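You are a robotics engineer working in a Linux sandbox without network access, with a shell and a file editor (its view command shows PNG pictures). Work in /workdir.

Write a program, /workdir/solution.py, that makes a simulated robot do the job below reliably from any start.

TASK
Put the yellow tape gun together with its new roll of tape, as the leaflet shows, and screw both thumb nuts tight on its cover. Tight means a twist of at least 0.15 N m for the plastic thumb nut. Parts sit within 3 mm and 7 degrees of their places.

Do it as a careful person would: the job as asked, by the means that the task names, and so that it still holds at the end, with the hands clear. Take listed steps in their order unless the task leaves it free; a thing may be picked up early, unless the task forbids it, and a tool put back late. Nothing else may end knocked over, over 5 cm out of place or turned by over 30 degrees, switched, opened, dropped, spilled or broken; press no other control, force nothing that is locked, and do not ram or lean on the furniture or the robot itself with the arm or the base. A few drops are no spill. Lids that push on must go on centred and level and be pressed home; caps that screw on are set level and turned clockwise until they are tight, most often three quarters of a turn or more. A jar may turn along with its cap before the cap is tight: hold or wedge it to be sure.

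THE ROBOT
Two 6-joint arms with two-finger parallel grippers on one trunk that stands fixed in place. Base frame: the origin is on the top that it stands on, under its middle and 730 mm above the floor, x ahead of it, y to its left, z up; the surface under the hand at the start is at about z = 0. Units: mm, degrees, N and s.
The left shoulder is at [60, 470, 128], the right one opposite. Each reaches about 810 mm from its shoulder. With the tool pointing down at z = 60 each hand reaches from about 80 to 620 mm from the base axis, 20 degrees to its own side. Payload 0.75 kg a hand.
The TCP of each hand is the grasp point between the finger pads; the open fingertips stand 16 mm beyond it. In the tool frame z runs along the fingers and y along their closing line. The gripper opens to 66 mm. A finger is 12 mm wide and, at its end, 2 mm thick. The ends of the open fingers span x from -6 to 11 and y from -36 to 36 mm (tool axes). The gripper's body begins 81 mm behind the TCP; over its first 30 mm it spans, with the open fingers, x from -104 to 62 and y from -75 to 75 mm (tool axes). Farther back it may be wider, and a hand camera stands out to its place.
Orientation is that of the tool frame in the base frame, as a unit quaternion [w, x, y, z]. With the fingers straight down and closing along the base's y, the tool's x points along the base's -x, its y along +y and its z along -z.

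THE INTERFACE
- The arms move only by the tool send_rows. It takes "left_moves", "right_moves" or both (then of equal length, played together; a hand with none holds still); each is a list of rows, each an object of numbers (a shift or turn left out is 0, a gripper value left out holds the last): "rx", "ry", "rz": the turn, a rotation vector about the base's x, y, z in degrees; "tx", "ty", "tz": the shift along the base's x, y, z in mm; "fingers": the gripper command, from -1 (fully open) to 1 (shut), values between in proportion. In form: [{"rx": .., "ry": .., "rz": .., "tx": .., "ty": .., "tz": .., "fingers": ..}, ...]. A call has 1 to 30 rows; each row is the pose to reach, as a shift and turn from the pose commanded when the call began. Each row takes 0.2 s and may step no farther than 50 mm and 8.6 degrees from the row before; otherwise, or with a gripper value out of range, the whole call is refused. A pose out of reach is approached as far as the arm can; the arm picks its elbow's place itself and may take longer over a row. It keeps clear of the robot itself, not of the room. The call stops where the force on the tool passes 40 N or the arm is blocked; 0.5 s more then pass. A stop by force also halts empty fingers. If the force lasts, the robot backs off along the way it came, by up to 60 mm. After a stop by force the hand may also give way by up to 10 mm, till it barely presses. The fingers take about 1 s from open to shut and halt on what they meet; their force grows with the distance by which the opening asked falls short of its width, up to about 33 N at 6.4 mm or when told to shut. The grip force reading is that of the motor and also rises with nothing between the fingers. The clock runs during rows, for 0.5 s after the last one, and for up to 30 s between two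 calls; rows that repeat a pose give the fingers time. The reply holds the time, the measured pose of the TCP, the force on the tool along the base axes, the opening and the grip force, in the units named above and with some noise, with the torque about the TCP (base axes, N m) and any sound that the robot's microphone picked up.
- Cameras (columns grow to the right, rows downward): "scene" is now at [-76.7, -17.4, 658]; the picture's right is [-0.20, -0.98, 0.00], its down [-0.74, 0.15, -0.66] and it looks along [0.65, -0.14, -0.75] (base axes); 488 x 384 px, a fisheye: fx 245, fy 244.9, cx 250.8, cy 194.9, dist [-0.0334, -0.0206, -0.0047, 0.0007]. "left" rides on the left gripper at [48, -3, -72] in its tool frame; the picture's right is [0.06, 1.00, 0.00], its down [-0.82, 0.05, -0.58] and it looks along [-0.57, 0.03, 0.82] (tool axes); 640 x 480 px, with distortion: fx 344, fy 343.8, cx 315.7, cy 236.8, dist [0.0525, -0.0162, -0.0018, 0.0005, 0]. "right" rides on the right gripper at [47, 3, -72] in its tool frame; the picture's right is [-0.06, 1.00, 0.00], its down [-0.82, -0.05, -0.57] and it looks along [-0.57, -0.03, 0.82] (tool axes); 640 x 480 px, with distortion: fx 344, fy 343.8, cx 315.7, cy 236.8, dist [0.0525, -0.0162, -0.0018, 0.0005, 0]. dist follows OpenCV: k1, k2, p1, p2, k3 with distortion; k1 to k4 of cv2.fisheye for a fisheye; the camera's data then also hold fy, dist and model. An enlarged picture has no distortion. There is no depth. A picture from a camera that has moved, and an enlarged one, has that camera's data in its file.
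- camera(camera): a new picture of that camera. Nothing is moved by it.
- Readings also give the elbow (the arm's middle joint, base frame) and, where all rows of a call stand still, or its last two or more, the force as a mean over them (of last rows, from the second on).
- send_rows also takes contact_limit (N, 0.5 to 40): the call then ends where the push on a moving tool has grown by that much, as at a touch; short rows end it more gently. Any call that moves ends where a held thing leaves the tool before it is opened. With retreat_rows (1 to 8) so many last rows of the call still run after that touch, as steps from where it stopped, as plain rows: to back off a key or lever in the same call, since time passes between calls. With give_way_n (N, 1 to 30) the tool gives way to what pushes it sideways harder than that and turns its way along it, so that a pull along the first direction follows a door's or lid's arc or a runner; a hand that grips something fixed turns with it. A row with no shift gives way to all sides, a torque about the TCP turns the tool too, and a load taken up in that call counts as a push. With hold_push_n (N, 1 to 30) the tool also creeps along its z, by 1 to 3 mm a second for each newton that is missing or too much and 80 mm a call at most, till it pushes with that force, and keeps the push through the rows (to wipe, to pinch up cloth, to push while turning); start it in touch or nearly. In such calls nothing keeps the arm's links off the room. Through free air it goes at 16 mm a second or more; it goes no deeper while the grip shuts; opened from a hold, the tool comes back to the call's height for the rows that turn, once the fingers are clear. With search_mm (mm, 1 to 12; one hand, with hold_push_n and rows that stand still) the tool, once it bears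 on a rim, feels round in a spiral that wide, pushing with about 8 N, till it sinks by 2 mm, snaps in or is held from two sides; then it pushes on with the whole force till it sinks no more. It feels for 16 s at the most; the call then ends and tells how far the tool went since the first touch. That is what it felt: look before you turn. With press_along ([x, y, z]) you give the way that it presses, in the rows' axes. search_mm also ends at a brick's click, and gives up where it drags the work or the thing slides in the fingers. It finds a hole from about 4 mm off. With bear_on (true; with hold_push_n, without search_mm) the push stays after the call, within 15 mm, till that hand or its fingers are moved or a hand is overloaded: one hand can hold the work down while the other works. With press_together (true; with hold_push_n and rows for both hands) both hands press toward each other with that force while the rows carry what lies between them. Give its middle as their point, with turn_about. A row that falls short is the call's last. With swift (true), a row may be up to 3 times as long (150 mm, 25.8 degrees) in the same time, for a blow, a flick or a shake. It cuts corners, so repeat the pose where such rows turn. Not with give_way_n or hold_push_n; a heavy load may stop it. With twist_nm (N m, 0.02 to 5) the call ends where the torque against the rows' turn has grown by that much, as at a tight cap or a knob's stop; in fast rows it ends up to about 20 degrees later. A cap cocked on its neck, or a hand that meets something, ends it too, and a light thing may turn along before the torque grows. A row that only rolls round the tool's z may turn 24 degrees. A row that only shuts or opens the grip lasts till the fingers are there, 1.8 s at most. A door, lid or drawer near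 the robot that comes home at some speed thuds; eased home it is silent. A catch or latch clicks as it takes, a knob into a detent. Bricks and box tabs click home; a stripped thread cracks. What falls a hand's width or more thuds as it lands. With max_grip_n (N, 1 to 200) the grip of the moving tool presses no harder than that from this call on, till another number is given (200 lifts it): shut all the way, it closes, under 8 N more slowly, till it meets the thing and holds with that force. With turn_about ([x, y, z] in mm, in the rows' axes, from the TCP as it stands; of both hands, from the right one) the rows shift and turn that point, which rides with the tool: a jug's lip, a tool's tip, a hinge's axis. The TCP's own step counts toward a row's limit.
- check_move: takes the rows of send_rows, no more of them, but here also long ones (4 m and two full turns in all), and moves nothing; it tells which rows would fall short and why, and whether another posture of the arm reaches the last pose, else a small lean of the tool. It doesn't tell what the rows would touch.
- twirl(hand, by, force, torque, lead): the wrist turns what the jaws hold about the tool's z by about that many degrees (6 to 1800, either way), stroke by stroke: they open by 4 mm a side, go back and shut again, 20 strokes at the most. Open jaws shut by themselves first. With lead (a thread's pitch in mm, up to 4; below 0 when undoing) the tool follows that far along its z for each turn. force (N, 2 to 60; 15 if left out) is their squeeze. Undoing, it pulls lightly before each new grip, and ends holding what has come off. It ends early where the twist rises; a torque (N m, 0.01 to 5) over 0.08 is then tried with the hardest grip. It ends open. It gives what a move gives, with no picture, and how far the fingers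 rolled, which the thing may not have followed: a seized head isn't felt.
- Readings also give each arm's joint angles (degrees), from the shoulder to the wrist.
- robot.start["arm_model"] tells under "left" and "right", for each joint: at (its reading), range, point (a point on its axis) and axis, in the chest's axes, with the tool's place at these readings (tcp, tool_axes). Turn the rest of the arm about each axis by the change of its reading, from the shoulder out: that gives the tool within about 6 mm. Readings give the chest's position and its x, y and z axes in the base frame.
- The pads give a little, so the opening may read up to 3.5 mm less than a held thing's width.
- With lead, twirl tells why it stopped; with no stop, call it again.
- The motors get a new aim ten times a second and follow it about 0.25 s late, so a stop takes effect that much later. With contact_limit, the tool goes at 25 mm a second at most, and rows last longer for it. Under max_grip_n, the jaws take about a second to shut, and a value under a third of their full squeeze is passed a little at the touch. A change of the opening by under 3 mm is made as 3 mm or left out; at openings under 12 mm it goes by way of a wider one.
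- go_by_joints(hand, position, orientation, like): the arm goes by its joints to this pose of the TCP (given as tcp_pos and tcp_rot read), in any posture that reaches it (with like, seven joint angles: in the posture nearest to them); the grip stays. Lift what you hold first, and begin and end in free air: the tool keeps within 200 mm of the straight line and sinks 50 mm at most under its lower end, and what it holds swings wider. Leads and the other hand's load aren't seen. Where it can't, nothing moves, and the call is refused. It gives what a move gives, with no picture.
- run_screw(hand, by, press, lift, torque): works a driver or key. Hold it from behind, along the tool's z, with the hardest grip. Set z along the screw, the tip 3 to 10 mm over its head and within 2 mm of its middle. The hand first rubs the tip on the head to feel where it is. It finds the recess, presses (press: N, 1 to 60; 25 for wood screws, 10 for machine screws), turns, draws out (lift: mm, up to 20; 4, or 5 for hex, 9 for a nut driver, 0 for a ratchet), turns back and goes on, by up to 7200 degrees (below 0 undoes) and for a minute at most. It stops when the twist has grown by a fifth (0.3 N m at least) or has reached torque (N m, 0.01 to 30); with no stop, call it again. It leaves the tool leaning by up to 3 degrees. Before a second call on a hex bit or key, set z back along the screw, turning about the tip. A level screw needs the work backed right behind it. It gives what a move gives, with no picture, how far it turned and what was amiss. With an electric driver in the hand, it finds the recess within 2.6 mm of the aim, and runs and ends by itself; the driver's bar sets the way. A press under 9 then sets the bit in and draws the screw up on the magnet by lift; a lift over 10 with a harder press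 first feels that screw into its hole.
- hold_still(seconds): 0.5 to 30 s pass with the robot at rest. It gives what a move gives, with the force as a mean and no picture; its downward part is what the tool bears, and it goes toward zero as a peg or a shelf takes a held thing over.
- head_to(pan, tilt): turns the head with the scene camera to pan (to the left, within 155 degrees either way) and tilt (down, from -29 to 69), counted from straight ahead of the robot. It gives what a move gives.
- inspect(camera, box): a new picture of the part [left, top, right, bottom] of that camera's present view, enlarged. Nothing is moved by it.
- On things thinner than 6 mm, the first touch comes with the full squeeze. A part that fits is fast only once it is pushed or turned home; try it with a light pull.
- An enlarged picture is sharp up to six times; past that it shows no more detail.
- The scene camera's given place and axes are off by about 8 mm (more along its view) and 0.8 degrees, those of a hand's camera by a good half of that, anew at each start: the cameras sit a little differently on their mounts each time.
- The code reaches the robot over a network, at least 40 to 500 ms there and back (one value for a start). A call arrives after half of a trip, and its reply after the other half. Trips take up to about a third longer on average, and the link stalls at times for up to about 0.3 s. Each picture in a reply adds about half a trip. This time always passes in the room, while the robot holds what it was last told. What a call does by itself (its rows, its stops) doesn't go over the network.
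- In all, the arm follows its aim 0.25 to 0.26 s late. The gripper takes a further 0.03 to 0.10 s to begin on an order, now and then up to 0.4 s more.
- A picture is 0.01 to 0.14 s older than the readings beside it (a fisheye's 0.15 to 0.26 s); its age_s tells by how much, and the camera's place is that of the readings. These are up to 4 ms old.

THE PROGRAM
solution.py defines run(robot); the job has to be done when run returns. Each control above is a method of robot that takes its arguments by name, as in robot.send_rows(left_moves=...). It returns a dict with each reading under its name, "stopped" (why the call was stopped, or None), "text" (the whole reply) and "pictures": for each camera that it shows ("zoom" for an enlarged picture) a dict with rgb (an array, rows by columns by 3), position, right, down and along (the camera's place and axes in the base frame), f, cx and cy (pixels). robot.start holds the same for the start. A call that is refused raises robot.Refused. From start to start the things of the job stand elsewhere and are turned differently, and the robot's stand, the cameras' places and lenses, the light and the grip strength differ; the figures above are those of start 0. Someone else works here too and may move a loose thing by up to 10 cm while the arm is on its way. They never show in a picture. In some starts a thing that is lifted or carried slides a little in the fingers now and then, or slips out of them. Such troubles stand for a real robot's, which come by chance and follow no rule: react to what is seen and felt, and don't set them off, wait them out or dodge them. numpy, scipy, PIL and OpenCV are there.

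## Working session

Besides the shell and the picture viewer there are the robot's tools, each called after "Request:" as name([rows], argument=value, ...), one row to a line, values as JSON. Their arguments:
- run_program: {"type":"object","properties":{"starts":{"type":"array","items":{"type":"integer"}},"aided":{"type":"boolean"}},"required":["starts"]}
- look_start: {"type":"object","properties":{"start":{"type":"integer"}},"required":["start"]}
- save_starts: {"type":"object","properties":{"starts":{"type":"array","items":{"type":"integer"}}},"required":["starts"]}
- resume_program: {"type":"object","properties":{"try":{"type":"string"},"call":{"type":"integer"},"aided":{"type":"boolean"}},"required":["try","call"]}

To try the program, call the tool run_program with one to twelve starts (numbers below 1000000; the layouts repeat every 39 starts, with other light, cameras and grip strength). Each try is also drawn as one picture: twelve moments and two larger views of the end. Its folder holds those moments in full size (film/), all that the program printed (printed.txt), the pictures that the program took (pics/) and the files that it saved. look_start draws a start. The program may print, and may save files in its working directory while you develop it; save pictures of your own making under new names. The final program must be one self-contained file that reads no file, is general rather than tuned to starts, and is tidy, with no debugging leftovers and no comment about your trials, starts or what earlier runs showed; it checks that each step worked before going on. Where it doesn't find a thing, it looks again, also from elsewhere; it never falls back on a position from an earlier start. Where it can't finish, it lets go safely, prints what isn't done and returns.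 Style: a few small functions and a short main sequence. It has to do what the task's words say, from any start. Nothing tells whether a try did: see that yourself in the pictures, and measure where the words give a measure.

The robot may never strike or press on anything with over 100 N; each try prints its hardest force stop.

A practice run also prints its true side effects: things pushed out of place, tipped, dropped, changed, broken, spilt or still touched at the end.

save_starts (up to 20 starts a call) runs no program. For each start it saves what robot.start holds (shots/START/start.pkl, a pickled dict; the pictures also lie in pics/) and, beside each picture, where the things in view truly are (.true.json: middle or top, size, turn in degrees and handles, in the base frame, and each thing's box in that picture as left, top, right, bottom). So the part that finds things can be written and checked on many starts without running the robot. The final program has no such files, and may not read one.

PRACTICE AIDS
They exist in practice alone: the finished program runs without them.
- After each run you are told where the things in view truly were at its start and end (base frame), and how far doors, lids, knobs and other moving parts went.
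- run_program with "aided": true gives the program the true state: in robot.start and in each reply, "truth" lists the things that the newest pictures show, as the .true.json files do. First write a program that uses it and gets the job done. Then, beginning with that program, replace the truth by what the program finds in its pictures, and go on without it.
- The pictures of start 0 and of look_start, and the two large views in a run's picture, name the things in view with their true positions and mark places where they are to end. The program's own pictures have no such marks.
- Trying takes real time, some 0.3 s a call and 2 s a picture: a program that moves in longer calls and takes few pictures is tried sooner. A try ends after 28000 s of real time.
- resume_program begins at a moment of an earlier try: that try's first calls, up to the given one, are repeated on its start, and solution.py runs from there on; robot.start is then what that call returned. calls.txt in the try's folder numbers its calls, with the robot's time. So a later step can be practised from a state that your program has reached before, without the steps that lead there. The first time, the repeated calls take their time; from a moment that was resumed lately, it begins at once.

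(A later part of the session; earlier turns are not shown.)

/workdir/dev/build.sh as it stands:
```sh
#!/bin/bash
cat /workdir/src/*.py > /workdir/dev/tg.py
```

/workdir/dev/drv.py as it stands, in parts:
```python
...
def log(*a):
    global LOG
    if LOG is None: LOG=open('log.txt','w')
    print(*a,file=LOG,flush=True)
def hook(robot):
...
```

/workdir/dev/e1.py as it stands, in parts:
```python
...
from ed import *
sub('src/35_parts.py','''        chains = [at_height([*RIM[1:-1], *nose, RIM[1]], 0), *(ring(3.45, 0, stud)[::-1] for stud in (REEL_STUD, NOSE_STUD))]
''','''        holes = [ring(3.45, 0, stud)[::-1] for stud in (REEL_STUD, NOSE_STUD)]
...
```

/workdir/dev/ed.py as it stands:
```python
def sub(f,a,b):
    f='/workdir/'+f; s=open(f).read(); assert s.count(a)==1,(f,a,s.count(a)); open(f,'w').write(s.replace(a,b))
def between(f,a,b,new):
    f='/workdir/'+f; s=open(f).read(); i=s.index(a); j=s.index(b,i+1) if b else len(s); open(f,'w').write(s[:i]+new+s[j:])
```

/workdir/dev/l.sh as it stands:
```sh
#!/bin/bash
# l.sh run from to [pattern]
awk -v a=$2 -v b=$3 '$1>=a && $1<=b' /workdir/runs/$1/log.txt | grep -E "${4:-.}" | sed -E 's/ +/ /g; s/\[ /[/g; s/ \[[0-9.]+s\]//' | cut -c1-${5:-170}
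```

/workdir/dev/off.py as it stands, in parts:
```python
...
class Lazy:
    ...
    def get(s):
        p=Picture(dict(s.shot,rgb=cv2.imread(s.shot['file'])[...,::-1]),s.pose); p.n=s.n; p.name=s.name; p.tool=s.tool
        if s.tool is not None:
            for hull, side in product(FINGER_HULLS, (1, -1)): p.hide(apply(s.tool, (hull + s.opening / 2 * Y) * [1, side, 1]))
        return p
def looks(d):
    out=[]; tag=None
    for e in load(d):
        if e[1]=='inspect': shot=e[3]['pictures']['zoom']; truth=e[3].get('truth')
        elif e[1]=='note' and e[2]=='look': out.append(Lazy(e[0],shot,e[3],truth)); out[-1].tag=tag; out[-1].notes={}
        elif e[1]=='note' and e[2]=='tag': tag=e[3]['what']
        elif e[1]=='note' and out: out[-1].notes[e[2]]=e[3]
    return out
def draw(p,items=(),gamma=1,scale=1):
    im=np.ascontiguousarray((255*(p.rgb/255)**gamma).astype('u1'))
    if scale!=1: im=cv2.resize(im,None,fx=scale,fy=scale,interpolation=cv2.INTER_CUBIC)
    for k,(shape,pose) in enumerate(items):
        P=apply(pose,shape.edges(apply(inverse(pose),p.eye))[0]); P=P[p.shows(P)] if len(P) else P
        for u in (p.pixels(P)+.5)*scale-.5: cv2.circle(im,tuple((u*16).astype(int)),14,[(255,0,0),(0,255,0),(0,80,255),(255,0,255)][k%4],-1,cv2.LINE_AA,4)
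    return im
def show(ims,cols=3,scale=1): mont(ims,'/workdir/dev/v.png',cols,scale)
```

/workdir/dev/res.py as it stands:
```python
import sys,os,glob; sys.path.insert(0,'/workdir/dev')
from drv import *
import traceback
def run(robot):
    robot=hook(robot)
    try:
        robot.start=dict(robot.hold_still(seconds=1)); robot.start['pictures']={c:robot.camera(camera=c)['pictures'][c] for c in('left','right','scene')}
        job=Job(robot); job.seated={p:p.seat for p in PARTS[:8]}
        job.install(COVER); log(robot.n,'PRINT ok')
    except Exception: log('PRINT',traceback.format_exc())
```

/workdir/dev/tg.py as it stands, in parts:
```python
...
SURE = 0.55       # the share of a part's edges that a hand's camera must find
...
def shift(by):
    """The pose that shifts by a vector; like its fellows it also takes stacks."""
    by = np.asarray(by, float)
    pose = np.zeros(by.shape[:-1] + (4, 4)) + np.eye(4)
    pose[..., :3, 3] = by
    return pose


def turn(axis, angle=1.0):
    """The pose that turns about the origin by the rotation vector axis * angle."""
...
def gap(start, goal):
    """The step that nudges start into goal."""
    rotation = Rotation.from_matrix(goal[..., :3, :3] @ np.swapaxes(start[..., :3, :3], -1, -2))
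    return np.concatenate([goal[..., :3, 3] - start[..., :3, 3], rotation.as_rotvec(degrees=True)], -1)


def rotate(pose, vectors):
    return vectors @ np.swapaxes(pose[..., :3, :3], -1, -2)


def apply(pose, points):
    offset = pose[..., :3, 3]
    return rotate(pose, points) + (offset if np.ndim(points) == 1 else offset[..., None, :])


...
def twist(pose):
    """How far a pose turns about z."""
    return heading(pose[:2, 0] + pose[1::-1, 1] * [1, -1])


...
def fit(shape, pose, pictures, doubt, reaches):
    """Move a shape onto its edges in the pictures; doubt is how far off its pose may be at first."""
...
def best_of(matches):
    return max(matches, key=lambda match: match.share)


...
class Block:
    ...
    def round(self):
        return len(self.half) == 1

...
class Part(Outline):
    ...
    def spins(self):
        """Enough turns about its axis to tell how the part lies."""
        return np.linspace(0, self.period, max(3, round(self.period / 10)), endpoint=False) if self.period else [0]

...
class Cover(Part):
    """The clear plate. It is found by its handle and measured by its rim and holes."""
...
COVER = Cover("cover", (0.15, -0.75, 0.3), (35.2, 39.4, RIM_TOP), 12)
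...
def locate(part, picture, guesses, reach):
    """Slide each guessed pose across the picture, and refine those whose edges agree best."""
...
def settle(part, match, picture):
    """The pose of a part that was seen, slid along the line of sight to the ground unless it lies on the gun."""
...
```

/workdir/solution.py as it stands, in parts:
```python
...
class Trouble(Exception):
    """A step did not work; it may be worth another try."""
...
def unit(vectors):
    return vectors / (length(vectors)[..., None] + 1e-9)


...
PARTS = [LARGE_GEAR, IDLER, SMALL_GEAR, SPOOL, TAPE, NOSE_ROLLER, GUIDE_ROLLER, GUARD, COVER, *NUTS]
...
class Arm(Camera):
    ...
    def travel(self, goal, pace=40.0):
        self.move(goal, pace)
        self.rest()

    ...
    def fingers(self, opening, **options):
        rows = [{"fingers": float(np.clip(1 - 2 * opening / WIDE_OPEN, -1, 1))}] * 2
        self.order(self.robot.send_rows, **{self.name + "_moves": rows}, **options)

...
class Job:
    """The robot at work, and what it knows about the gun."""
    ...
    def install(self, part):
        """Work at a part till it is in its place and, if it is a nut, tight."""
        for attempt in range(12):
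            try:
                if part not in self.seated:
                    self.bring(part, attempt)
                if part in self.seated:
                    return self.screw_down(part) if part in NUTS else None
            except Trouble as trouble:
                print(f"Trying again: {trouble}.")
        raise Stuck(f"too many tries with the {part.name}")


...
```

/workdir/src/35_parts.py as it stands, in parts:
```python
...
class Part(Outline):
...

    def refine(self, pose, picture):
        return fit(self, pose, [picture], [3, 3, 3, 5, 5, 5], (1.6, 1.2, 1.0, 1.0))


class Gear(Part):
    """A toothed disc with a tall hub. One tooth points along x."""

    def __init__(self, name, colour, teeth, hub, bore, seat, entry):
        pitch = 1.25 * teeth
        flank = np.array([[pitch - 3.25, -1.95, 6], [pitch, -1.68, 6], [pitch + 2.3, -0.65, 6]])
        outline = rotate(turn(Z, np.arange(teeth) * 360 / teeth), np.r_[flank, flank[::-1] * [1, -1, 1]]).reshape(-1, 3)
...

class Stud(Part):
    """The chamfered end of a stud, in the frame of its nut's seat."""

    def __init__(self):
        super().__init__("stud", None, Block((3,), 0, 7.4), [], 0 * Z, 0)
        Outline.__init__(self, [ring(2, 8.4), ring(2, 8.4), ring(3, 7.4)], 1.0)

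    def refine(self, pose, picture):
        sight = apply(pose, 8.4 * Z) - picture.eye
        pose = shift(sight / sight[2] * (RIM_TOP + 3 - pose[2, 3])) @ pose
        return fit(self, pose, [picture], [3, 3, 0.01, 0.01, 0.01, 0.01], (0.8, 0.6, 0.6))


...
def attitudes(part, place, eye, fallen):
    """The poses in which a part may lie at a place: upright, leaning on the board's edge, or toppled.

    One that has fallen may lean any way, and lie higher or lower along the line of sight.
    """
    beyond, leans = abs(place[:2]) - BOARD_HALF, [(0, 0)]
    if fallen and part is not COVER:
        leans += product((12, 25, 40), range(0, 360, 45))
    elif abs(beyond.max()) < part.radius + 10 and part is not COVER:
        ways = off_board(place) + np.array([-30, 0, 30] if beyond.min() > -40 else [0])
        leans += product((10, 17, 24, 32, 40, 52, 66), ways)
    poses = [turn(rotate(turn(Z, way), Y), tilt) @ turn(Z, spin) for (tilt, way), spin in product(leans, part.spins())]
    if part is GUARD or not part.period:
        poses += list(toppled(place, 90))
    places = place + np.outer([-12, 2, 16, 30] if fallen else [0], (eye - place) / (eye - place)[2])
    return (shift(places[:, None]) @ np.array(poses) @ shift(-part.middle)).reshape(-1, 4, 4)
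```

```bash
cd /workdir/dev && cat > tcov.py <<'EOF'
from off import *
d='/workdir/runs/035_start1050'; L={l.n:l for l in looks(d)}
def refine(self,pose,picture):
    pose=fit(self,pose,[picture],[3,3,3,8,8,8],(2,1.6,1.2,1.0)).pose
    return best_of(fit(self.rim,pose@turn(Z,a),[picture],[D,D,D,5,5,5],R) for a in (0,180))
def att(part,place,eye,fallen):
    leans=[(0,0),*product((12,25,40),range(0,360,45))]
    poses=[turn(rotate(turn(Z, way), Y), tilt) @ turn(Z, spin) for (tilt, way), spin in product(leans, part.spins())]
    places = place + np.outer([-12, 2, 16, 30] if fallen else [0], (eye - place) / (eye - place)[2])
    return (shift(places[:, None]) @ np.array(poses) @ shift(-part.middle)).reshape(-1, 4, 4)
Cover.refine=refine
for D,R in ((10,(12,8,5,3,1.6,1.6)),(10,(8,8,5,5,3,1.6,1.6)),(3,(12,8,8,5,3,1.6,1.6)),(10,(5,5,5,3,3,1.6,1.6))):
  print(D,R); ims=[]
  for n in (56,57,58,71,74,108,133,166,169,177,178,180):
    l=L[n]; p=l.get(); c=np.array([28,165,38.]); c=c+(c-p.eye)*(20-c[2])/(c-p.eye)[2]; t=time.process_time()
    m=locate(COVER,p,att(COVER,c,p.eye,l.name!='scene'),18)
    print(n,l.name,m.pose[:3,3],m.pose[:3,2],round(twist(m.pose)),round(m.share,2),m.count,round(time.process_time()-t,1))
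    ims.append(draw(p,[(COVER,m.pose),(COVER.rim,m.pose)]))
  if R[1]==8 and R[0]==8: show(ims,4,.55)
EOF
python3 tcov.py
```

```text
10 (12, 8, 5, 3, 1.6, 1.6)
56 scene [ 26.3  163.55  32.04] [0.19 0.21 0.96] -133 0.63 188 1.3
57 scene [ 31.78 164.07  24.9 ] [0.17 0.22 0.96] -134 0.64 191 1.3
58 scene [ 31.81 164.06  24.75] [0.17 0.22 0.96] -134 0.65 192 1.4
71 left [ 30.87 162.87  23.97] [0.14 0.2  0.97] -134 0.95 163 3.6
74 left [ 30.77 162.92  23.94] [0.14 0.2  0.97] -134 0.96 164 3.7
108 left [  1.33 197.32  35.3 ] [ 0.48 -0.46  0.75] 35 0.34 69 3.6
133 left [ 46.1  159.61   6.7 ] [ 0.06 -0.26  0.96] 49 0.4 67 3.5
166 left [ 50.8  138.57  16.24] [0.19 0.11 0.97] -137 0.5 84 3.2
169 left [ 39.12 156.24  30.8 ] [0.25 0.06 0.97] -137 0.54 88 3.7
177 right [ 30.05 163.84  26.41] [0.16 0.21 0.97] -134 0.8 235 3.5
178 right [ 30.02 163.89  26.44] [0.16 0.21 0.97] -134 0.79 232 3.6
180 right [ 29.97 163.9   26.43] [0.16 0.21 0.97] -134 0.79 232 3.6
10 (8, 8, 5, 5, 3, 1.6, 1.6)
56 scene [ 26.3  163.55  32.03] [0.19 0.21 0.96] -133 0.63 188 1.2
57 scene [ 31.78 164.07  24.91] [0.17 0.22 0.96] -134 0.64 191 1.2
58 scene [ 31.8  164.06  24.75] [0.17 0.22 0.96] -134 0.65 192 1.3
71 left [ 30.87 162.87  23.97] [0.14 0.2  0.97] -134 0.95 163 3.5
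74 left [ 30.76 162.92  23.94] [0.14 0.2  0.97] -134 0.96 164 3.6
108 left [  1.73 196.63  34.97] [ 0.48 -0.46  0.75] 35 0.31 62 3.6
133 left [ 18.43 174.38  11.25] [-0.26 -0.28  0.93] -134 0.44 50 3.6
166 left [ 50.97 138.47  16.48] [0.2  0.1  0.98] -137 0.48 80 3.1
169 left [ 50.52 139.44  18.1 ] [0.2  0.09 0.98] -137 0.51 87 3.8
177 right [ 30.05 163.84  26.41] [0.16 0.21 0.97] -134 0.8 235 3.6
178 right [ 30.02 163.89  26.44] [0.16 0.21 0.97] -134 0.79 232 3.6
180 right [ 29.97 163.9   26.43] [0.16 0.21 0.97] -134 0.79 232 3.7
3 (12, 8, 8, 5, 3, 1.6, 1.6)
56 scene [ 34.09 163.9   21.32] [0.16 0.22 0.96] -135 0.63 186 1.3
57 scene [ 34.94 164.06  20.63] [0.16 0.22 0.96] -135 0.62 185 1.2
58 scene [ 34.44 164.03  21.16] [0.16 0.22 0.96] -135 0.62 184 1.3
71 left [ 39.23 156.19  16.04] [0.12 0.11 0.99] -133 0.66 119 3.5
74 left [ 37.81 157.21  17.1 ] [0.12 0.13 0.98] -133 0.68 120 2.9
108 left [  1.73 196.72  35.06] [ 0.48 -0.46  0.75] 35 0.34 69 3.3
133 left [ 45.8  159.43   4.21] [ 0.03 -0.24  0.97] 49 0.37 61 3.7
166 left [ 57.13 129.11   8.76] [0.19 0.14 0.97] -137 0.47 80 3.2
169 left [ 41.4  149.12  19.27] [0.17 0.19 0.97] -135 0.55 102 3.8
177 right [ 30.27 163.9   26.23] [0.16 0.21 0.97] -134 0.78 227 3.7
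178 right [ 30.16 163.94  26.31] [0.16 0.21 0.97] -134 0.78 228 3.7
180 right [ 30.13 163.96  26.27] [0.16 0.21 0.97] -134 0.78 228 3.7
10 (5, 5, 5, 3, 3, 1.6, 1.6)
56 scene [ 30.94 163.91  25.61] [0.17 0.22 0.96] -134 0.65 192 1.2
57 scene [ 31.78 164.07  24.9 ] [0.17 0.22 0.96] -134 0.64 191 1.2
58 scene [ 31.75 164.06  24.85] [0.17 0.22 0.96] -134 0.65 193 1.2
71 left [ 34.95 156.21   9.16] [0.06 0.34 0.94] -131 0.65 111 3.4
74 left [ 34.74 156.38   9.36] [0.06 0.34 0.94] -131 0.65 112 3.7
108 left [ -0.78 199.67  39.95] [ 0.48 -0.41  0.78] 35 0.35 71 3.6
133 left [ 29.49 165.31  24.97] [ 0.42 -0.01  0.91] 58 0.41 63 3.5
166 left [ 51.4  138.06  16.79] [0.2  0.09 0.98] -137 0.51 86 3.1
169 left [ 37.49 156.44  27.45] [0.43 0.06 0.9 ] -136 0.45 73 3.7
177 right [ 30.05 163.84  26.41] [0.16 0.21 0.97] -134 0.8 235 3.6
178 right [ 30.01 163.89  26.44] [0.16 0.21 0.97] -134 0.79 232 3.8
180 right [ 29.97 163.9   26.43] [0.16 0.21 0.97] -134 0.79 232 3.8
```

View /workdir/dev/v.png

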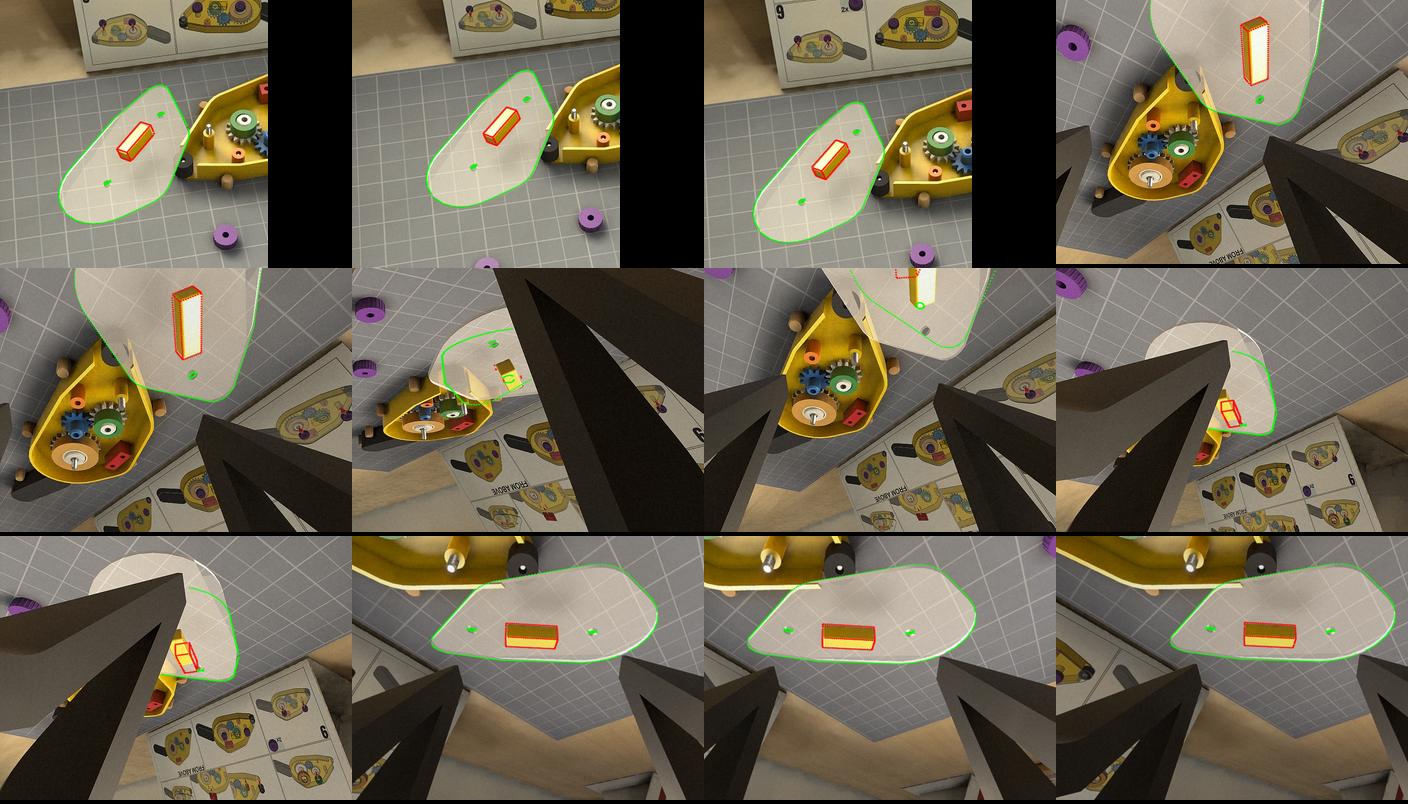

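```bash
cd /workdir && cat > dev/e2.py <<'EOF'
import sys; sys.path.insert(0,'/workdir/dev')
from ed import *
between('src/35_parts.py','''    def refine(self, pose, picture):
        pose = fit(self, pose, [picture], [3, 3, 1, 0.3''','''

class Stud''','''    def refine(self, pose, picture):
        """Trust the pose's tilt and height, unless the rim is not found that way."""
        for tilt, doubt, reaches in ((0.3, [1, 1, 1, 1, 1, 2], ()), (8, [10, 10, 10, 5, 5, 5], (12, 8))):
            handle = fit(self, pose, [picture], [3, 3, 1, tilt, tilt, 5], (2, 1.6, 1.2)).pose
            match = best_of(fit(self.rim, handle @ turn(Z, angle), [picture], doubt, (*reaches, 5, 3, 1.6, 1.6))
                            for angle in (0, 180))
            if match.share > SURE:
                break
        return match
''')
sub('src/35_parts.py','if fallen and part is not COVER:','if fallen:')
EOF
python3 dev/e2.py; bash dev/build.sh; cd dev; cat > tcov.py <<'EOF'
from off import *
d='/workdir/runs/035_start1050'; L={l.n:l for l in looks(d)}
for n in (56,57,58,71,74,108,133,166,169,177,178,180):
    l=L[n]; p=l.get(); c=np.array([28,165,38.]); c=c+(c-p.eye)*(20-c[2])/(c-p.eye)[2]; t=time.process_time()
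    m=locate(COVER,p,attitudes(COVER,c,p.eye,l.name!='scene'),18)
    print(n,l.name,m.pose[:3,3],m.pose[:3,2],round(twist(m.pose)),round(m.share,2),m.count,round(time.process_time()-t,1),settle(COVER,m,p)[:3,3])
for d in sorted(glob.glob('/workdir/runs/027*')):
    k=0
    for l in looks(d):
        if l.notes.get('match',{}).get('part')!=8: continue
        pose=l.notes['match']['pose']; 
        if l.name=='scene':
            k+=1
            if k>1: continue
            p=l.get(); c=apply(pose,COVER.middle); c=c+(c-p.eye)*(20-c[2])/(c-p.eye)[2]+[2,-2,0]
            m=locate(COVER,p,attitudes(COVER,c,p.eye,False),18)
        else: p=l.get(); m=locate(COVER,p,shift([1,1,0])@pose@turn(Z,np.linspace(-12,12,7)),8)
        print(d[-8:],l.n,l.name,pose[:3,3].round(),gap(pose,m.pose),round(m.share,2))
EOF
python3 tcov.py
```

```text
56 scene [ 26.   163.52  32.46] [0.19 0.21 0.96] -133 0.66 197 0.6 [ 30.57 164.39  26.02]
57 scene [ 26.98 163.69  31.6 ] [0.19 0.21 0.96] -133 0.67 198 0.5 [ 30.98 164.54  26.03]
58 scene [ 26.25 163.61  32.46] [0.19 0.21 0.96] -133 0.67 200 0.5 [ 30.77 164.65  25.89]
71 left [ 30.86 162.87  23.97] [0.14 0.2  0.97] -134 0.96 164 3.6 [ 31.03 164.58  23.7 ]
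74 left [ 30.79 162.9   23.9 ] [0.14 0.2  0.97] -134 0.96 164 3.6 [ 31.04 164.55  23.51]
108 left [ 20.84 162.46  17.67] [ 0.55 -0.28  0.78] 37 0.34 73 3.5 [ 20.84 162.46  17.67]
133 left [ 42.91 156.16  17.98] [ 0.47 -0.09  0.88] 57 0.38 63 3.6 [ 42.91 156.16  17.98]
166 left [ 51.59 137.43  15.33] [0.19 0.11 0.97] -137 0.49 82 3.1 [ 51.59 137.43  15.33]
169 left [ 39.23 156.08  30.68] [0.25 0.06 0.97] -137 0.53 87 3.7 [ 38.78 156.78  30.84]
177 right [ 30.06 163.85  26.4 ] [0.16 0.21 0.97] -134 0.8 235 3.6 [ 30.48 164.65  24.53]
178 right [ 30.   163.88  26.45] [0.16 0.21 0.97] -134 0.79 232 3.7 [ 30.47 164.74  24.5 ]
180 right [ 29.97 163.91  26.42] [0.16 0.21 0.97] -134 0.79 232 3.7 [ 30.41 164.54  24.69]
_start12 54 scene [ 30. 342.  12.] [ 0.35  0.18 -0.47 -0.01 -0.06 -0.03] 0.66
_start12 439 left [ 30. 342.  11.] [-0.05 -0.03 -0.02  0.08 -0.17  0.03] 0.91
_start12 451 left [34. 40. 69.] [-0.01 -0.02  0.01  0.02 -0.03 -0.  ] 0.99
_start12 459 left [34. 40. 41.] [ 0.09  0.   -0.01 -0.04  0.19  0.04] 0.91
_start12 464 left [35. 40. 37.] [ 0.05  0.01 -0.   -0.03  0.13  0.01] 0.91
_start17 54 scene [ 35. 294.  12.] [-0.24 -0.15  0.34  0.05  0.06  0.06] 0.93
_start17 412 left [ 37. 295.  11.] [-0.03  0.02 -0.   -0.04 -0.11  0.01] 0.99
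_start17 424 left [34. 40. 68.] [-0.02 -0.08  0.05  0.07 -0.07 -0.02] 0.97
_start17 429 left [35. 40. 45.] [ 0.04  0.07 -0.04 -0.06  0.13  0.04] 0.94
_start17 434 left [36. 39. 37.] [-0.01  0.03 -0.03 -0.   -0.02  0.01] 0.89
_start26 54 scene [ 39. 279.  12.] [-0.13 -0.06  0.17  0.02  0.03  0.04] 0.93
_start26 442 left [ 40. 279.  11.] [ 0.06  0.01  0.01 -0.05  0.22  0.02] 0.96
_start26 452 left [34. 41. 71.] [-0.03 -0.09  0.04  0.07 -0.11 -0.02] 0.9
_start26 457 left [35. 41. 44.] [ 0.03 -0.04  0.02  0.    0.06  0.  ] 0.9
_start26 462 left [36. 41. 38.] [ 0.05 -0.04  0.04 -0.02  0.16 -0.  ] 0.82
_start41 54 scene [  4. 337.  10.] [-0.52 -0.25  0.74 -0.06  0.11 -0.02] 0.68
_start41 447 left [  4. 338.  11.] [ 0.    0.02  0.02 -0.05  0.03 -0.01] 0.92
_start41 459 left [35. 38. 71.] [-0.01 -0.    0.    0.02 -0.02  0.  ] 0.98
_start41 464 left [35. 41. 43.] [-0.   -0.    0.01  0.01  0.    0.01] 0.91
_start41 469 left [36. 40. 37.] [ 0.   -0.    0.    0.01  0.   -0.  ] 0.91
_start58 54 scene [ 51. 328.  10.] [-1.64 -1.13  2.24 -0.14  0.27  0.08] 0.9
_start58 494 left [ 50. 327.  11.] [ 0.01  0.   -0.   -0.01  0.02 -0.  ] 0.97
_start58 506 left [31. 41. 65.] [ 0.22 -0.57  0.18  0.37  0.14 -0.27] 0.92
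_start58 514 left [35. 42. 44.] [ 0.01  0.13 -0.07 -0.12  0.1   0.07] 0.92
_start58 519 left [35. 42. 37.] [ 0.01 -0.04  0.02  0.05 -0.02 -0.02] 0.99
7_start6 54 scene [ 40. 279.  11.] [-0.51 -0.12  0.65 -0.01  0.1   0.03] 0.94
7_start6 449 left [ 40. 279.  11.] [ 0.04  0.01 -0.03 -0.02  0.16  0.02] 0.98
7_start6 459 left [35. 39. 70.] [ 0.   -0.01  0.01  0.01  0.01  0.  ] 0.96
7_start6 465 left [35. 40. 43.] [ 0.   -0.01  0.01  0.01  0.01  0.  ] 0.97
7_start6 470 left [36. 39. 37.] [ 0.13  0.02  0.01 -0.11  0.42  0.06] 0.88
7_start7 54 scene [ 48. 343.  12.] [-0.08 -0.09  0.1   0.02  0.02  0.06] 0.84
7_start7 458 left [ 48. 344.  11.] [-0.04  0.04  0.01 -0.07 -0.15  0.01] 0.97
7_start7 469 left [37. 39. 66.] [ 0.04  0.13 -0.06 -0.08  0.16  0.04] 0.9
7_start7 477 left [34. 42. 43.] [ 0.03  0.05 -0.02 -0.04  0.11  0.03] 0.91
7_start7 482 left [36. 40. 37.] [-0.05  0.01 -0.02  0.04 -0.12 -0.02] 0.89
7_start8 54 scene [ 39. 279.  12.] [-0.14 -0.05  0.2  -0.07  0.02 -0.08] 0.94
7_start8 421 left [ 40. 279.  11.] [ 0.07  0.03 -0.08 -0.07  0.34  0.05] 0.92
7_start8 431 left [36. 42. 70.] [ 0.04 -0.    0.    0.01  0.13  0.05] 0.91
7_start8 445 left [36. 40. 41.] [-0.05 -0.03  0.02  0.04 -0.16 -0.05] 0.94
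7_start8 450 left [37. 40. 37.] [-0.01 -0.04  0.03  0.06 -0.04 -0.03] 0.87
```

```bash
cd /workdir && cp dev/res.py solution.py
```

```text
(no output)
```

Request:
resume_program(try="033_start1050", call=489)

```text
start 1050: the program ran to its end; ended at 752 s after 93 calls; force stops 0; side effects: none; picture: runs/036_start1050/film.png
truly, at the start (base frame, mm): large reel gear middle [199.0, -414.0, 22.0], turned -156.0 degrees; idler gear middle [274.0, -341.0, 22.0], turned 54.0 degrees; small winding gear middle [458.0, -429.0, 22.0], turned 105.0 degrees; adhesive tape roll middle [442.0, -556.0, 17.0], turned -144.0 degrees; take-up spool middle [370.0, -490.0, 18.0], turned -108.0 degrees; guide roller middle [214.0, -511.0, 21.0], turned -43.0 degrees; nose roller middle [150.0, 68.0, 10.0], turned -12.0 degrees; reel guard middle [207.0, -165.0, 20.0], turned -12.0 degrees; tape gun cover middle [414.0, 173.0, 19.0], turned 85.0 degrees; plastic thumb nut middle [219.0, 22.0, 16.0], turned -168.0 degrees; plastic thumb nut middle [257.0, -88.0, 16.0], turned 135.0 degrees; wooden stamp middle [290.0, 570.0, 11.0], turned -82.0 degrees; box leaflet middle [518.0, 730.0, 133.0], turned -90.0 degrees; tape gun body middle [386.0, -192.0, 30.0], turned -90.0 degrees; grey project board middle [345.0, -180.0, 13.0], turned -90.0 degrees
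truly, at the end (base frame, mm): large reel gear middle [380.0, -196.0, 26.0], turned -164.0 degrees; idler gear middle [362.0, -157.0, 26.0], turned 72.0 degrees; small winding gear middle [386.0, -133.0, 26.0], turned -45.0 degrees; adhesive tape roll middle [380.0, -195.0, 27.0], turned -147.0 degrees; take-up spool middle [386.0, -132.0, 28.0], turned 105.0 degrees; guide roller middle [344.0, -118.0, 25.0], turned -27.0 degrees; nose roller middle [346.0, -60.0, 25.0], turned 67.0 degrees; reel guard middle [428.0, -178.0, 23.0], turned 90.0 degrees; tape gun cover middle [386.0, -151.0, 45.0], turned -90.0 degrees; plastic thumb nut middle [219.0, 22.0, 16.0], turned -168.0 degrees; plastic thumb nut middle [257.0, -88.0, 16.0], turned 135.0 degrees; wooden stamp middle [290.0, 570.0, 11.0], turned -82.0 degrees; tape gun body middle [386.0, -193.0, 30.0], turned -90.0 degrees; box leaflet middle [518.0, 730.0, 133.0], turned -90.0 degrees; grey project board middle [345.0, -180.0, 13.0], turned -90.0 degrees; white tray middle [230.0, -780.0, 14.0], turned -90.0 degrees
```

```bash
cd /workdir && cp dev/good_v1.py solution.py; dev/l.sh 036_start1050 50 300 "cover|PRINT|arrive|fingers|lower" 200 | head -70
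```

```text
56 locate cover [26.1 163.53 32.32] tilt 16.4 share 0.66 196 from guess
56 settle cover [30.39 164.38 26.3 ] 12.5
60 plan_move ===== cover right final True w 42 target [35.2 39.4 37. ] q take [55. 45. 54. -1. 79. 8.] q put [40. 33. 75. 12. 84. -143.] pitch 15.0
65 locate cover [29.57 164.07 26.14] tilt 15.0 share 0.94 175 from guess [-0.82 -0.3 -0.16 -1.56 2.06 0.04]
65 settle cover [30.7 164.96 24.25] 13.5
66 fingers 54.0 53.7
69 arrive [-0.17 -0.7 -0.42 -0.24 0.27 -0.05]
70 fingers 0 41.4
77 locate cover [36.87 39.42 70.99] tilt 1.7 share 0.88 101 from guess [1.31 0.31 0.47 -1.18 -1.28 0.03]
77 in_hand cover [6.19 -0.16 20.96] change [1.23 -0.16 -0.99 -1.11 1.38 0.24] open 41.4
86 locate cover [35.34 37.32 43.04] tilt 0.1 share 0.87 99 from guess [0.36 -0.61 0.38 0.38 -0.13 -0.6 ]
86 in_hand cover [6.4 0.29 20.6 ] change [0.21 0.45 -0.36 0.45 0.07 0.41] open 41.4
87 lower [-0.27 -0.68 0.75]
88 fingers 46 46.4
90 fingers 66.0 66.0
91 locate cover [35.36 37.72 37.01] tilt 0.2 share 0.8 126 from guess [0.22 0.25 -0.75 0.12 0.29 -0.03]
93 PRINT ok
```

```bash
cd /workdir && cat > dev/drop.py <<'EOF'
import sys,os; sys.path.insert(0,'/workdir/dev')
from drv import *
import traceback
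def run(robot):
    robot=hook(robot)
    start=int(os.getcwd().split('start')[-1]); rng=np.random.default_rng(start)
    todo=[int(rng.integers(5)),5+start%2,7,8]
    fi=Job.fit_in
    def fit_in(s,plan,part,held):
        if PARTS.index(part) in todo:
            arm=plan.arm; off=rng.uniform(0,70)*(rng.random()<.7); hover=shift((70-plan.target[2,3])*Z)@plan.target@plan.grasp
            arm.travel(shift(off*unit(gap(hover,arm.pose)[:3]))@hover,25)
            todo.remove(PARTS.index(part)); arm.fingers(66); arm.fingers(0); raise Trouble(f'DROPPED {part.name} {off:.0f} short')
        return fi(s,plan,part,held)
    Job.fit_in=fit_in
    try:
        job=Job(robot)
        for part in PARTS[:9]:
            try: job.install(part); log(robot.n,'PRINT ok',part.name)
            except Stuck as e: log(robot.n,'PRINT STUCK',e)
    except Exception: log('PRINT',traceback.format_exc())
EOF
cp dev/drop.py solution.py
```

```text
(no output)
```

Request:
run_program(starts=[80,83,88,91])

```text
start 80: the program ran to its end; ended at 1078 s after 761 calls; force stops 0; side effects: none; picture: runs/037_start80/film.png
truly, at the start (base frame, mm): large reel gear middle [227.0, -399.0, 22.0], turned 122.0 degrees; idler gear middle [290.0, -222.0, 22.0], turned -180.0 degrees; small winding gear middle [313.0, -488.0, 16.0], turned -156.0 degrees; adhesive tape roll middle [441.0, -341.0, 17.0], turned -124.0 degrees; take-up spool middle [441.0, -463.0, 18.0], turned -119.0 degrees; nose roller middle [200.0, -177.0, 21.0], turned 171.0 degrees; reel guard middle [223.0, -261.0, 20.0], turned 134.0 degrees; tape gun cover middle [345.0, 268.0, 19.0], turned 75.0 degrees; plastic thumb nut middle [210.0, 273.0, 16.0], turned 0.0 degrees; plastic thumb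 nut middle [80.0, 68.0, 5.0], turned -147.0 degrees; wooden stamp middle [290.0, 670.0, 11.0], turned -82.0 degrees; box leaflet middle [518.0, 830.0, 133.0], turned -90.0 degrees; white tray middle [230.0, -680.0, 14.0], turned -90.0 degrees; tape gun body middle [386.0, -92.0, 30.0], turned -90.0 degrees
truly, at the end (base frame, mm): large reel gear middle [380.0, -95.0, 26.0], turned 115.0 degrees; idler gear middle [362.0, -56.0, 26.0], turned 43.0 degrees; small winding gear middle [385.0, -32.0, 26.0], turned -42.0 degrees; adhesive tape roll middle [380.0, -94.0, 27.0], turned 82.0 degrees; take-up spool middle [386.0, -32.0, 28.0], turned 141.0 degrees; guide roller middle [344.0, -17.0, 25.0], turned -21.0 degrees; reel guard middle [427.0, -76.0, 23.0], turned -90.0 degrees; tape gun cover middle [387.0, -49.0, 45.0], turned -90.0 degrees; plastic thumb nut middle [210.0, 273.0, 16.0], turned 0.0 degrees; plastic thumb nut middle [80.0, 68.0, 5.0], turned -147.0 degrees; wooden stamp middle [290.0, 670.0, 11.0], turned -82.0 degrees; white tray middle [230.0, -680.0, 14.0], turned -90.0 degrees; paint pot middle [60.0, -690.0, 24.0], turned -90.0 degrees; tape gun body middle [386.0, -92.0, 30.0], turned -90.0 degrees; box leaflet middle [518.0, 830.0, 133.0], turned -90.0 degrees

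start 83: the program ran to its end; ended at 1070 s after 706 calls; force stops 0; side effects: none; picture: runs/037_start83/film.png
truly, at the start (base frame, mm): large reel gear middle [258.0, -134.0, 22.0], turned -43.0 degrees; idler gear middle [151.0, -248.0, 11.0], turned -164.0 degrees; small winding gear middle [328.0, -418.0, 22.0], turned -146.0 degrees; adhesive tape roll middle [516.0, -318.0, 13.0], turned 117.0 degrees; take-up spool middle [457.0, -412.0, 18.0], turned -144.0 degrees; nose roller middle [246.0, -26.0, 21.0], turned 113.0 degrees; reel guard middle [174.0, -108.0, 7.0], turned 113.0 degrees; tape gun cover middle [391.0, 240.0, 19.0], turned -90.0 degrees; plastic thumb nut middle [77.0, 115.0, 5.0], turned 141.0 degrees; plastic thumb nut middle [193.0, -22.0, 16.0], turned 124.0 degrees; grey project board middle [345.0, -30.0, 13.0], turned -90.0 degrees; tape gun body middle [386.0, -42.0, 30.0], turned -90.0 degrees; tape gun leaflet middle [613.0, 28.0, 133.0], turned -90.0 degrees; white tray middle [230.0, -630.0, 14.0], turned -90.0 degrees
truly, at the end (base frame, mm): large reel gear middle [380.0, -46.0, 26.0], turned -49.0 degrees; idler gear middle [362.0, -6.0, 26.0], turned -137.0 degrees; small winding gear middle [386.0, 17.0, 26.0], turned -174.0 degrees; adhesive tape roll middle [380.0, -46.0, 27.0], turned 41.0 degrees; take-up spool middle [386.0, 17.0, 28.0], turned 179.0 degrees; guide roller middle [345.0, 32.0, 25.0], turned -97.0 degrees; nose roller middle [347.0, 90.0, 25.0], turned -97.0 degrees; reel guard middle [427.0, -29.0, 23.0], turned -91.0 degrees; tape gun cover middle [386.0, -2.0, 45.0], turned -91.0 degrees; plastic thumb nut middle [77.0, 115.0, 5.0], turned 141.0 degrees; plastic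 thumb nut middle [193.0, -22.0, 16.0], turned 124.0 degrees; white tray middle [230.0, -630.0, 14.0], turned -90.0 degrees; wooden stamp middle [290.0, 720.0, 11.0], turned -82.0 degrees; paint pot middle [60.0, -640.0, 24.0], turned -90.0 degrees

start 88: the program ran to its end; ended at 3217 s after 2762 calls; force stops 2, the hardest at 49 N; side effects: none; picture: runs/037_start88/film.png
truly, at the start (base frame, mm): large reel gear middle [195.0, -259.0, 22.0], turned 175.0 degrees; idler gear middle [227.0, -355.0, 22.0], turned -46.0 degrees; small winding gear middle [358.0, -477.0, 22.0], turned 93.0 degrees; adhesive tape roll middle [438.0, -473.0, 17.0], turned 146.0 degrees; take-up spool middle [490.0, -552.0, 18.0], turned -150.0 degrees; nose roller middle [166.0, 23.0, 10.0], turned 90.0 degrees; reel guard middle [166.0, -89.0, 7.0], turned 109.0 degrees; tape gun cover middle [395.0, 117.0, 19.0], turned 118.0 degrees; plastic thumb nut middle [110.0, 71.0, 5.0], turned 5.0 degrees; plastic thumb nut middle [265.0, 165.0, 16.0], turned 169.0 degrees; wooden stamp middle [290.0, 570.0, 11.0], turned -82.0 degrees; tape gun body middle [386.0, -192.0, 30.0], turned -90.0 degrees; grey project board middle [345.0, -180.0, 13.0], turned -90.0 degrees; box leaflet middle [518.0, 730.0, 133.0], turned -90.0 degrees; tape gun leaflet middle [610.0, -180.0, 133.0], turned -90.0 degrees
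truly, at the end (base frame, mm): large reel gear middle [380.0, -196.0, 26.0], turned 159.0 degrees; idler gear middle [361.0, -157.0, 26.0], turned 168.0 degrees; small winding gear middle [394.0, -111.0, 25.0], turned -135.0 degrees; adhesive tape roll middle [379.0, -196.0, 27.0], turned -72.0 degrees; take-up spool middle [226.0, -8.0, 26.0], turned 78.0 degrees; guide roller middle [343.0, -118.0, 25.0], turned 27.0 degrees; reel guard middle [426.0, -177.0, 23.0], turned -89.0 degrees; tape gun cover middle [385.0, -151.0, 45.0], turned -89.0 degrees; plastic thumb nut middle [110.0, 71.0, 5.0], turned 5.0 degrees; plastic thumb nut middle [265.0, 165.0, 16.0], turned 169.0 degrees; wooden stamp middle [290.0, 570.0, 11.0], turned -82.0 degrees; tape gun body middle [386.0, -193.0, 30.0], turned -89.0 degrees; box leaflet middle [518.0, 730.0, 133.0], turned -90.0 degrees; grey project board middle [345.0, -180.0, 13.0], turned -90.0 degrees; white tray middle [230.0, -780.0, 14.0], turned -90.0 degrees; tape gun leaflet middle [613.0, -180.0, 133.0], turned -91.0 degrees

start 91: the program ran to its end; ended at 961 s after 663 calls; force stops 0; side effects: none; picture: runs/037_start91/film.png
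truly, at the start (base frame, mm): large reel gear middle [285.0, -479.0, 19.0], turned 101.0 degrees; idler gear middle [255.0, -333.0, 22.0], turned 136.0 degrees; small winding gear middle [490.0, -391.0, 22.0], turned 117.0 degrees; adhesive tape roll middle [414.0, -427.0, 17.0], turned 2.0 degrees; take-up spool middle [352.0, -378.0, 18.0], turned 27.0 degrees; guide roller middle [265.0, -159.0, 21.0], turned -104.0 degrees; nose roller middle [192.0, 68.0, 21.0], turned -134.0 degrees; reel guard middle [276.0, -55.0, 20.0], turned 96.0 degrees; tape gun cover middle [439.0, 253.0, 19.0], turned -31.0 degrees; plastic thumb nut middle [198.0, -177.0, 16.0], turned -45.0 degrees; plastic thumb nut middle [198.0, -112.0, 16.0], turned -142.0 degrees; grey project board middle [345.0, -80.0, 13.0], turned -90.0 degrees; tape gun body middle [386.0, -92.0, 30.0], turned -90.0 degrees; tape gun leaflet middle [612.0, -100.0, 133.0], turned -89.0 degrees
truly, at the end (base frame, mm): large reel gear middle [379.0, -95.0, 26.0], turned 96.0 degrees; idler gear middle [361.0, -56.0, 26.0], turned 46.0 degrees; small winding gear middle [384.0, -33.0, 26.0], turned -47.0 degrees; adhesive tape roll middle [380.0, -95.0, 27.0], turned -145.0 degrees; take-up spool middle [384.0, -33.0, 28.0], turned -119.0 degrees; guide roller middle [343.0, -18.0, 25.0], turned 177.0 degrees; reel guard middle [427.0, -77.0, 23.0], turned -90.0 degrees; tape gun cover middle [385.0, -50.0, 45.0], turned -89.0 degrees; plastic thumb nut middle [198.0, -177.0, 16.0], turned -45.0 degrees; plastic thumb nut middle [198.0, -112.0, 16.0], turned -142.0 degrees; wooden stamp middle [290.0, 670.0, 11.0], turned -82.0 degrees; white tray middle [230.0, -680.0, 14.0], turned -90.0 degrees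; paint pot middle [60.0, -690.0, 24.0], turned -90.0 degrees; tape gun body middle [386.0, -93.0, 30.0], turned -90.0 degrees; box leaflet middle [518.0, 830.0, 133.0], turned -90.0 degrees
```

```bash
cd /workdir && cp dev/good_v1.py solution.py; for d in runs/037*; do echo == $d; grep PRINT $d/log.txt | sed 's/PRINT //; s/Trying again: //' | cut -c1-110; done
```

```text
== runs/037_start80
93 ok large gear
146 ok idler gear
192 ok small gear
236 ok take-up spool
273 DROPPED tape roll 1 short.
368 ok tape roll
404 DROPPED nose roller 42 short.
452 ok nose roller
496 ok guide roller
529 DROPPED reel guard 16 short.
597 ok reel guard
630 DROPPED cover 0 short.
761 ok cover
== runs/037_start83
94 ok large gear
139 ok idler gear
187 ok small gear
225 DROPPED take-up spool 3 short.
285 ok take-up spool
334 ok tape roll
375 ok nose roller
445 DROPPED guide roller 22 short.
487 ok guide roller
555 DROPPED reel guard 0 short.
587 ok reel guard
619 DROPPED cover 28 short.
706 ok cover
== runs/037_start88
93 ok large gear
141 ok idler gear
179 DROPPED small gear 49 short.
230 the small gear is not where it should be.
262 the left arm halted: stopped in row 8 (left hand): the force on the tool passed its limit at 46 N (the rea
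314 the small gear is not where it should be.
346 the left arm halted: stopped in row 8 (left hand): the force on the tool passed its limit at 49 N (the rea
396 the small gear is not where it should be.
447 the small gear is not where it should be.
500 the small gear is not where it should be.
616 something is in the way of the right hand.
727 the small gear is not where it should be.
779 the small gear is not where it should be.
829 the small gear is not where it should be.
829 STUCK too many tries with the small gear
903 the right arm halted: out of reach.
1085 the take-up spool does not go onto its pin.
1197 the take-up spool does not go onto its pin.
1308 the take-up spool does not go onto its pin.
1418 the take-up spool does not go onto its pin.
1533 the take-up spool does not go onto its pin.
1653 the take-up spool does not go onto its pin.
1756 the take-up spool does not go onto its pin.
1868 the take-up spool does not go onto its pin.
1978 the take-up spool does not go onto its pin.
2094 the take-up spool does not go onto its pin.
2094 STUCK too many tries with the take-up spool
2140 ok tape roll
2270 DROPPED nose roller 48 short.
2354 ok nose roller
2399 ok guide roller
2473 DROPPED reel guard 9 short.
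2583 ok reel guard
2658 the right arm halted: stopped in row 19 (right hand): the held thing left the tool; the commanded pose is
2700 DROPPED cover 4 short.
2762 ok cover
== runs/037_start91
95 ok large gear
143 ok idler gear
194 ok small gear
231 DROPPED take-up spool 0 short.
266 ok take-up spool
308 ok tape roll
350 ok nose roller
384 DROPPED guide roller 0 short.
454 ok guide roller
488 DROPPED reel guard 63 short.
586 ok reel guard
619 DROPPED cover 63 short.
663 ok cover
```

```bash
cd /workdir && dev/l.sh 037_start88 2600 2702 "plan|fingers|PRINT|move|locate cover" 190 | grep -v "locate cover.*share 0.[0-4]" | cut -c1-170 | head -48; grep -h "left the tool" runs/0[123]*/log.txt | wc -l; for f in $(grep -l "left the tool" runs/0[23]*/log.txt); do grep -E "plan_move|left the tool" $f | grep -B1 "left the tool" | grep -v '^--' | cut -c1-75 | paste - - | sed "s|^|${f:5:12} |"; done; grep -h "plan_move ===== cover" runs/02[3-9]*/log.txt runs/03*/log.txt | awk '{print $5,$7,$9}' | sort | uniq -c
```

```text
2601 left move [61. 288. 78.] err [0.42 0.63 0.28 -0.15 0. 0.05] dq [0.13 -0.13 0.16 -0.11 -0.14 0.1 ]
2603 locate cover [59.31 291.92 11.04] tilt 0.4 share 0.95 147 from guess [0.19 0.78 0.17 -0.23 -0.4 0.1 ]
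2604 fingers 26.0 25.5
2605 left move [61. 289. 49.] err [-1.24 1.26 -1.16 0.18 0.09 -0.16] dq [-0.03 -0.13 0.47 0.06 -0.14 0.11]
2606 left move [61. 289. 33.] err [0.78 0.77 0.43 0.03 0.05 0.2 ] dq [0.13 -0. -0.09 -0.01 0.14 -0.06]
2608 fingers 0 13.3
2609 left move [62. 288. 80.] err [0.82 -0.66 -2.08 0.03 0.14 0.02] dq [0.05 0.41 -0.29 -0.08 -0. 0.05]
2610 left move [62. 288. 105.] err [0.46 -0.14 -1.42 0.21 0.15 0.07] dq [0.02 0.34 -0.3 0.03 0.21 -0.05]
2611 left move [13. 252. 105.] err [0.52 -0.39 -0.28 0.03 -0.03 -0.15] dq [0.01 0.15 -0.2 0.04 0.06 0.15]
2613 locate cover [10.29 249.63 81.02] tilt 0.3 share 0.97 90 from guess [-0.24 -0.21 -0.27 0.03 -0.16 0.02]
2614 left move [14. 252. 49.] err [0.48 0.15 -0.08 0.14 -0.06 0.06] dq [0. 0.09 -0.14 0.14 0.13 -0.1 ]
2615 left move [14. 252. 34.] err [-0.1 0.75 0.42 0.15 -0.07 -0.26] dq [-0.02 -0.11 0.11 0.16 0.08 0.19]
2616 fingers 22 22.6
2617 left move [14. 253. 65.] err [0.67 0.01 -0.92 0.04 -0.2 0.03] dq [-0.01 0.08 0.05 0.19 -0.21 -0.1 ]
2618 fingers 66.0 65.9
2619 left move [13. 253. 145.] err [-0.11 -1.57 -0.07 -0.32 -0.14 0.09] dq [-0.09 0. 0.01 -0.08 -0.36 -0.17]
2627 locate cover [10.13 250.87 10.57] tilt 0.4 share 0.86 256 from guess
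2638 plan_move ===== cover right final True w 14 target [35.16 40.57 36.96] q take [67. 43. 67. -23. 50. -127.] q put [36. 16. 107. 32. 45. 108.] pitch 28.0
2640 right move [1. 245. 105.] err [0.44 0.33 1.19 0.24 -0.13 0.04] dq [-0.03 -0.13 0.08 -0.05 -0.23 0.02]
2642 right move [-17. 235. 71.] err [-0.49 -0.24 -1.36 0.03 -0.08 0.11] dq [0.05 -0.05 0.39 -0.16 -0.38 0.13]
2644 locate cover [10.08 250.92 10.64] tilt 0.1 share 0.97 193 from guess [0.52 0.78 -0.33 -0.02 -0.15 0.16]
2645 fingers 26.0 25.9
2646 right move [-5. 242. 45.] err [0.47 0.71 2.44 0.12 -0.13 -0.12] dq [0.02 -0.05 -0.34 -0.07 0.27 0.07]
2647 right move [2. 246. 31.] err [0.22 0.99 1.08 0.12 -0.13 -0.13] dq [0.06 0.07 -0.3 -0.15 0.13 0.22]
2649 fingers 0 13.3
2650 right move [2. 246. 77.] err [-0.07 -0.67 -2.23 -0.19 0.12 -0.2 ] dq [-0.01 0.16 0.08 -0.03 0.05 0.21]
2651 right move [2. 246. 105.] err [-0.18 -0.47 -0.44 -0.11 0.1 -0.06] dq [-0.01 0. 0.04 0.06 0.1 0. ]
2654 fingers 6.0 5.9
2655 right move [23. 111. 126.] err [2.58 2.17 9.83 1.06 -1.02 0.04] dq [-0.05 -0.67 -0.6 0.01 -0.18 -0.14]
2656 fingers 66.0 65.9
2657 right move [25. 113. 175.] err [2.31 1.7 10.02 0.95 -0.91 0.09] dq [-0.07 -0.46 -0.95 0.01 0.13 -0.14]
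2658 PRINT Trying again: the right arm halted: stopped in row 19 (right hand): the held thing left the tool; the commanded pose is now the measured one.
2665 locate cover [65.56 179.18 14.22] tilt 0.4 share 0.78 232 from guess
2676 plan_move ===== cover right final True w 42 target [35.16 40.57 36.96] q take [50. 43. 62. 9. 63. 145.] q put [52. 19. 98. -15. 54. -117.] pitch 15.0
2677 right move [67. 172. 105.] err [-1.14 0.08 2.02 0.13 0.09 -0.1 ] dq [0.05 -0.27 0.12 0.12 0.09 0.16]
2679 right move [66. 160. 76.] err [-0.12 -0.59 -1.6 0.03 0.01 -0.3 ] dq [-0.02 -0.1 0.5 0. -0.45 0.21]
2681 locate cover [68.77 179.41 11.07] tilt 0.2 share 0.92 165 from guess [1. 0.4 -0.01 -0.2 0.03 -1.11]
2682 fingers 54.0 53.6
2683 right move [68. 168. 48.] err [1.06 0.7 0.79 0.13 -0.28 0.04] dq [0. 0.03 -0.18 -0.12 -0.13 -0.03]
2684 right move [68. 172. 32.] err [-0.09 1.52 1.73 0.24 -0.06 0.12] dq [0.06 0. -0.3 0.13 0.09 -0.08]
2687 fingers 0 41.4
2688 right move [68. 171. 75.] err [0.57 0.09 -1.4 -0.07 -0.02 -0.16] dq [-0.01 0.18 -0.06 -0.09 -0.1 0.15]
2689 right move [68. 172. 105.] err [-0.76 -0.98 -0.9 -0.16 0.05 -0.08] dq [0.02 -0.21 0.51 -0.08 -0.17 0.09]
2692 right move [29. 45. 92.] err [-0.45 -0.01 -2.17 0.1 0.2 0.19] dq [-0.06 0.09 0.27 0.25 -0.38 -0.28]
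2694 fingers 66 65.9
2695 fingers 0 0.0
2696 fingers 6.0 5.9
2697 right move [29. 45. 119.] err [0.87 -0.09 0.28 -0.09 -0.1 -0.06] dq [-0.03 0.09 -0.17 -0.14 0.1 0.05]
11
021_start10/ 225 plan_move ===== tape roll right final True w 54.0 target [ 34.93 -15.36	239 PRINT Trying again: the right arm was stopped: stopped in row 8 (right 
025_start32/ 64 plan_move ===== large gear right final True w 24.0 target [ 35.18 -14.67	80 PRINT Trying again: the right arm halted: stopped in row 6 (right hand):
025_start32/ 475 plan_move ===== cover left final True w 14 target [34.36 38.88 37.01] q	491 PRINT Trying again: the left arm halted: stopped in row 7 (left hand): 
026_start14/ 510 plan_move ===== thumb nut right final True w 24.0 target [ 35.07 -15.19	620 PRINT Trying again: the right arm halted: stopped in row 7 (right hand)
026_start14/ 636 PRINT Trying again: the right arm halted: stopped in row 7 (right hand)	
028_start18/ 679 plan_move ===== thumb nut left final True w 24.0 target [27.93 88.44 39	1503 PRINT Trying again: the left arm halted: stopped in row 12 (left hand)
028_start18/ 1537 plan_move ===== thumb nut right final True w 24.0 target [27.93 88.44 	3572 PRINT Trying again: the left arm halted: stopped in row 8 (left hand):
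037_start88/ 2638 plan_move ===== cover right final True w 14 target [35.16 40.57 36.96]	2658 PRINT Trying again: the right arm halted: stopped in row 19 (right han
      1 left False 14
      2 left False 42
     32 left True 14
      7 left True 42
      3 right True 14
      3 right True 42
```

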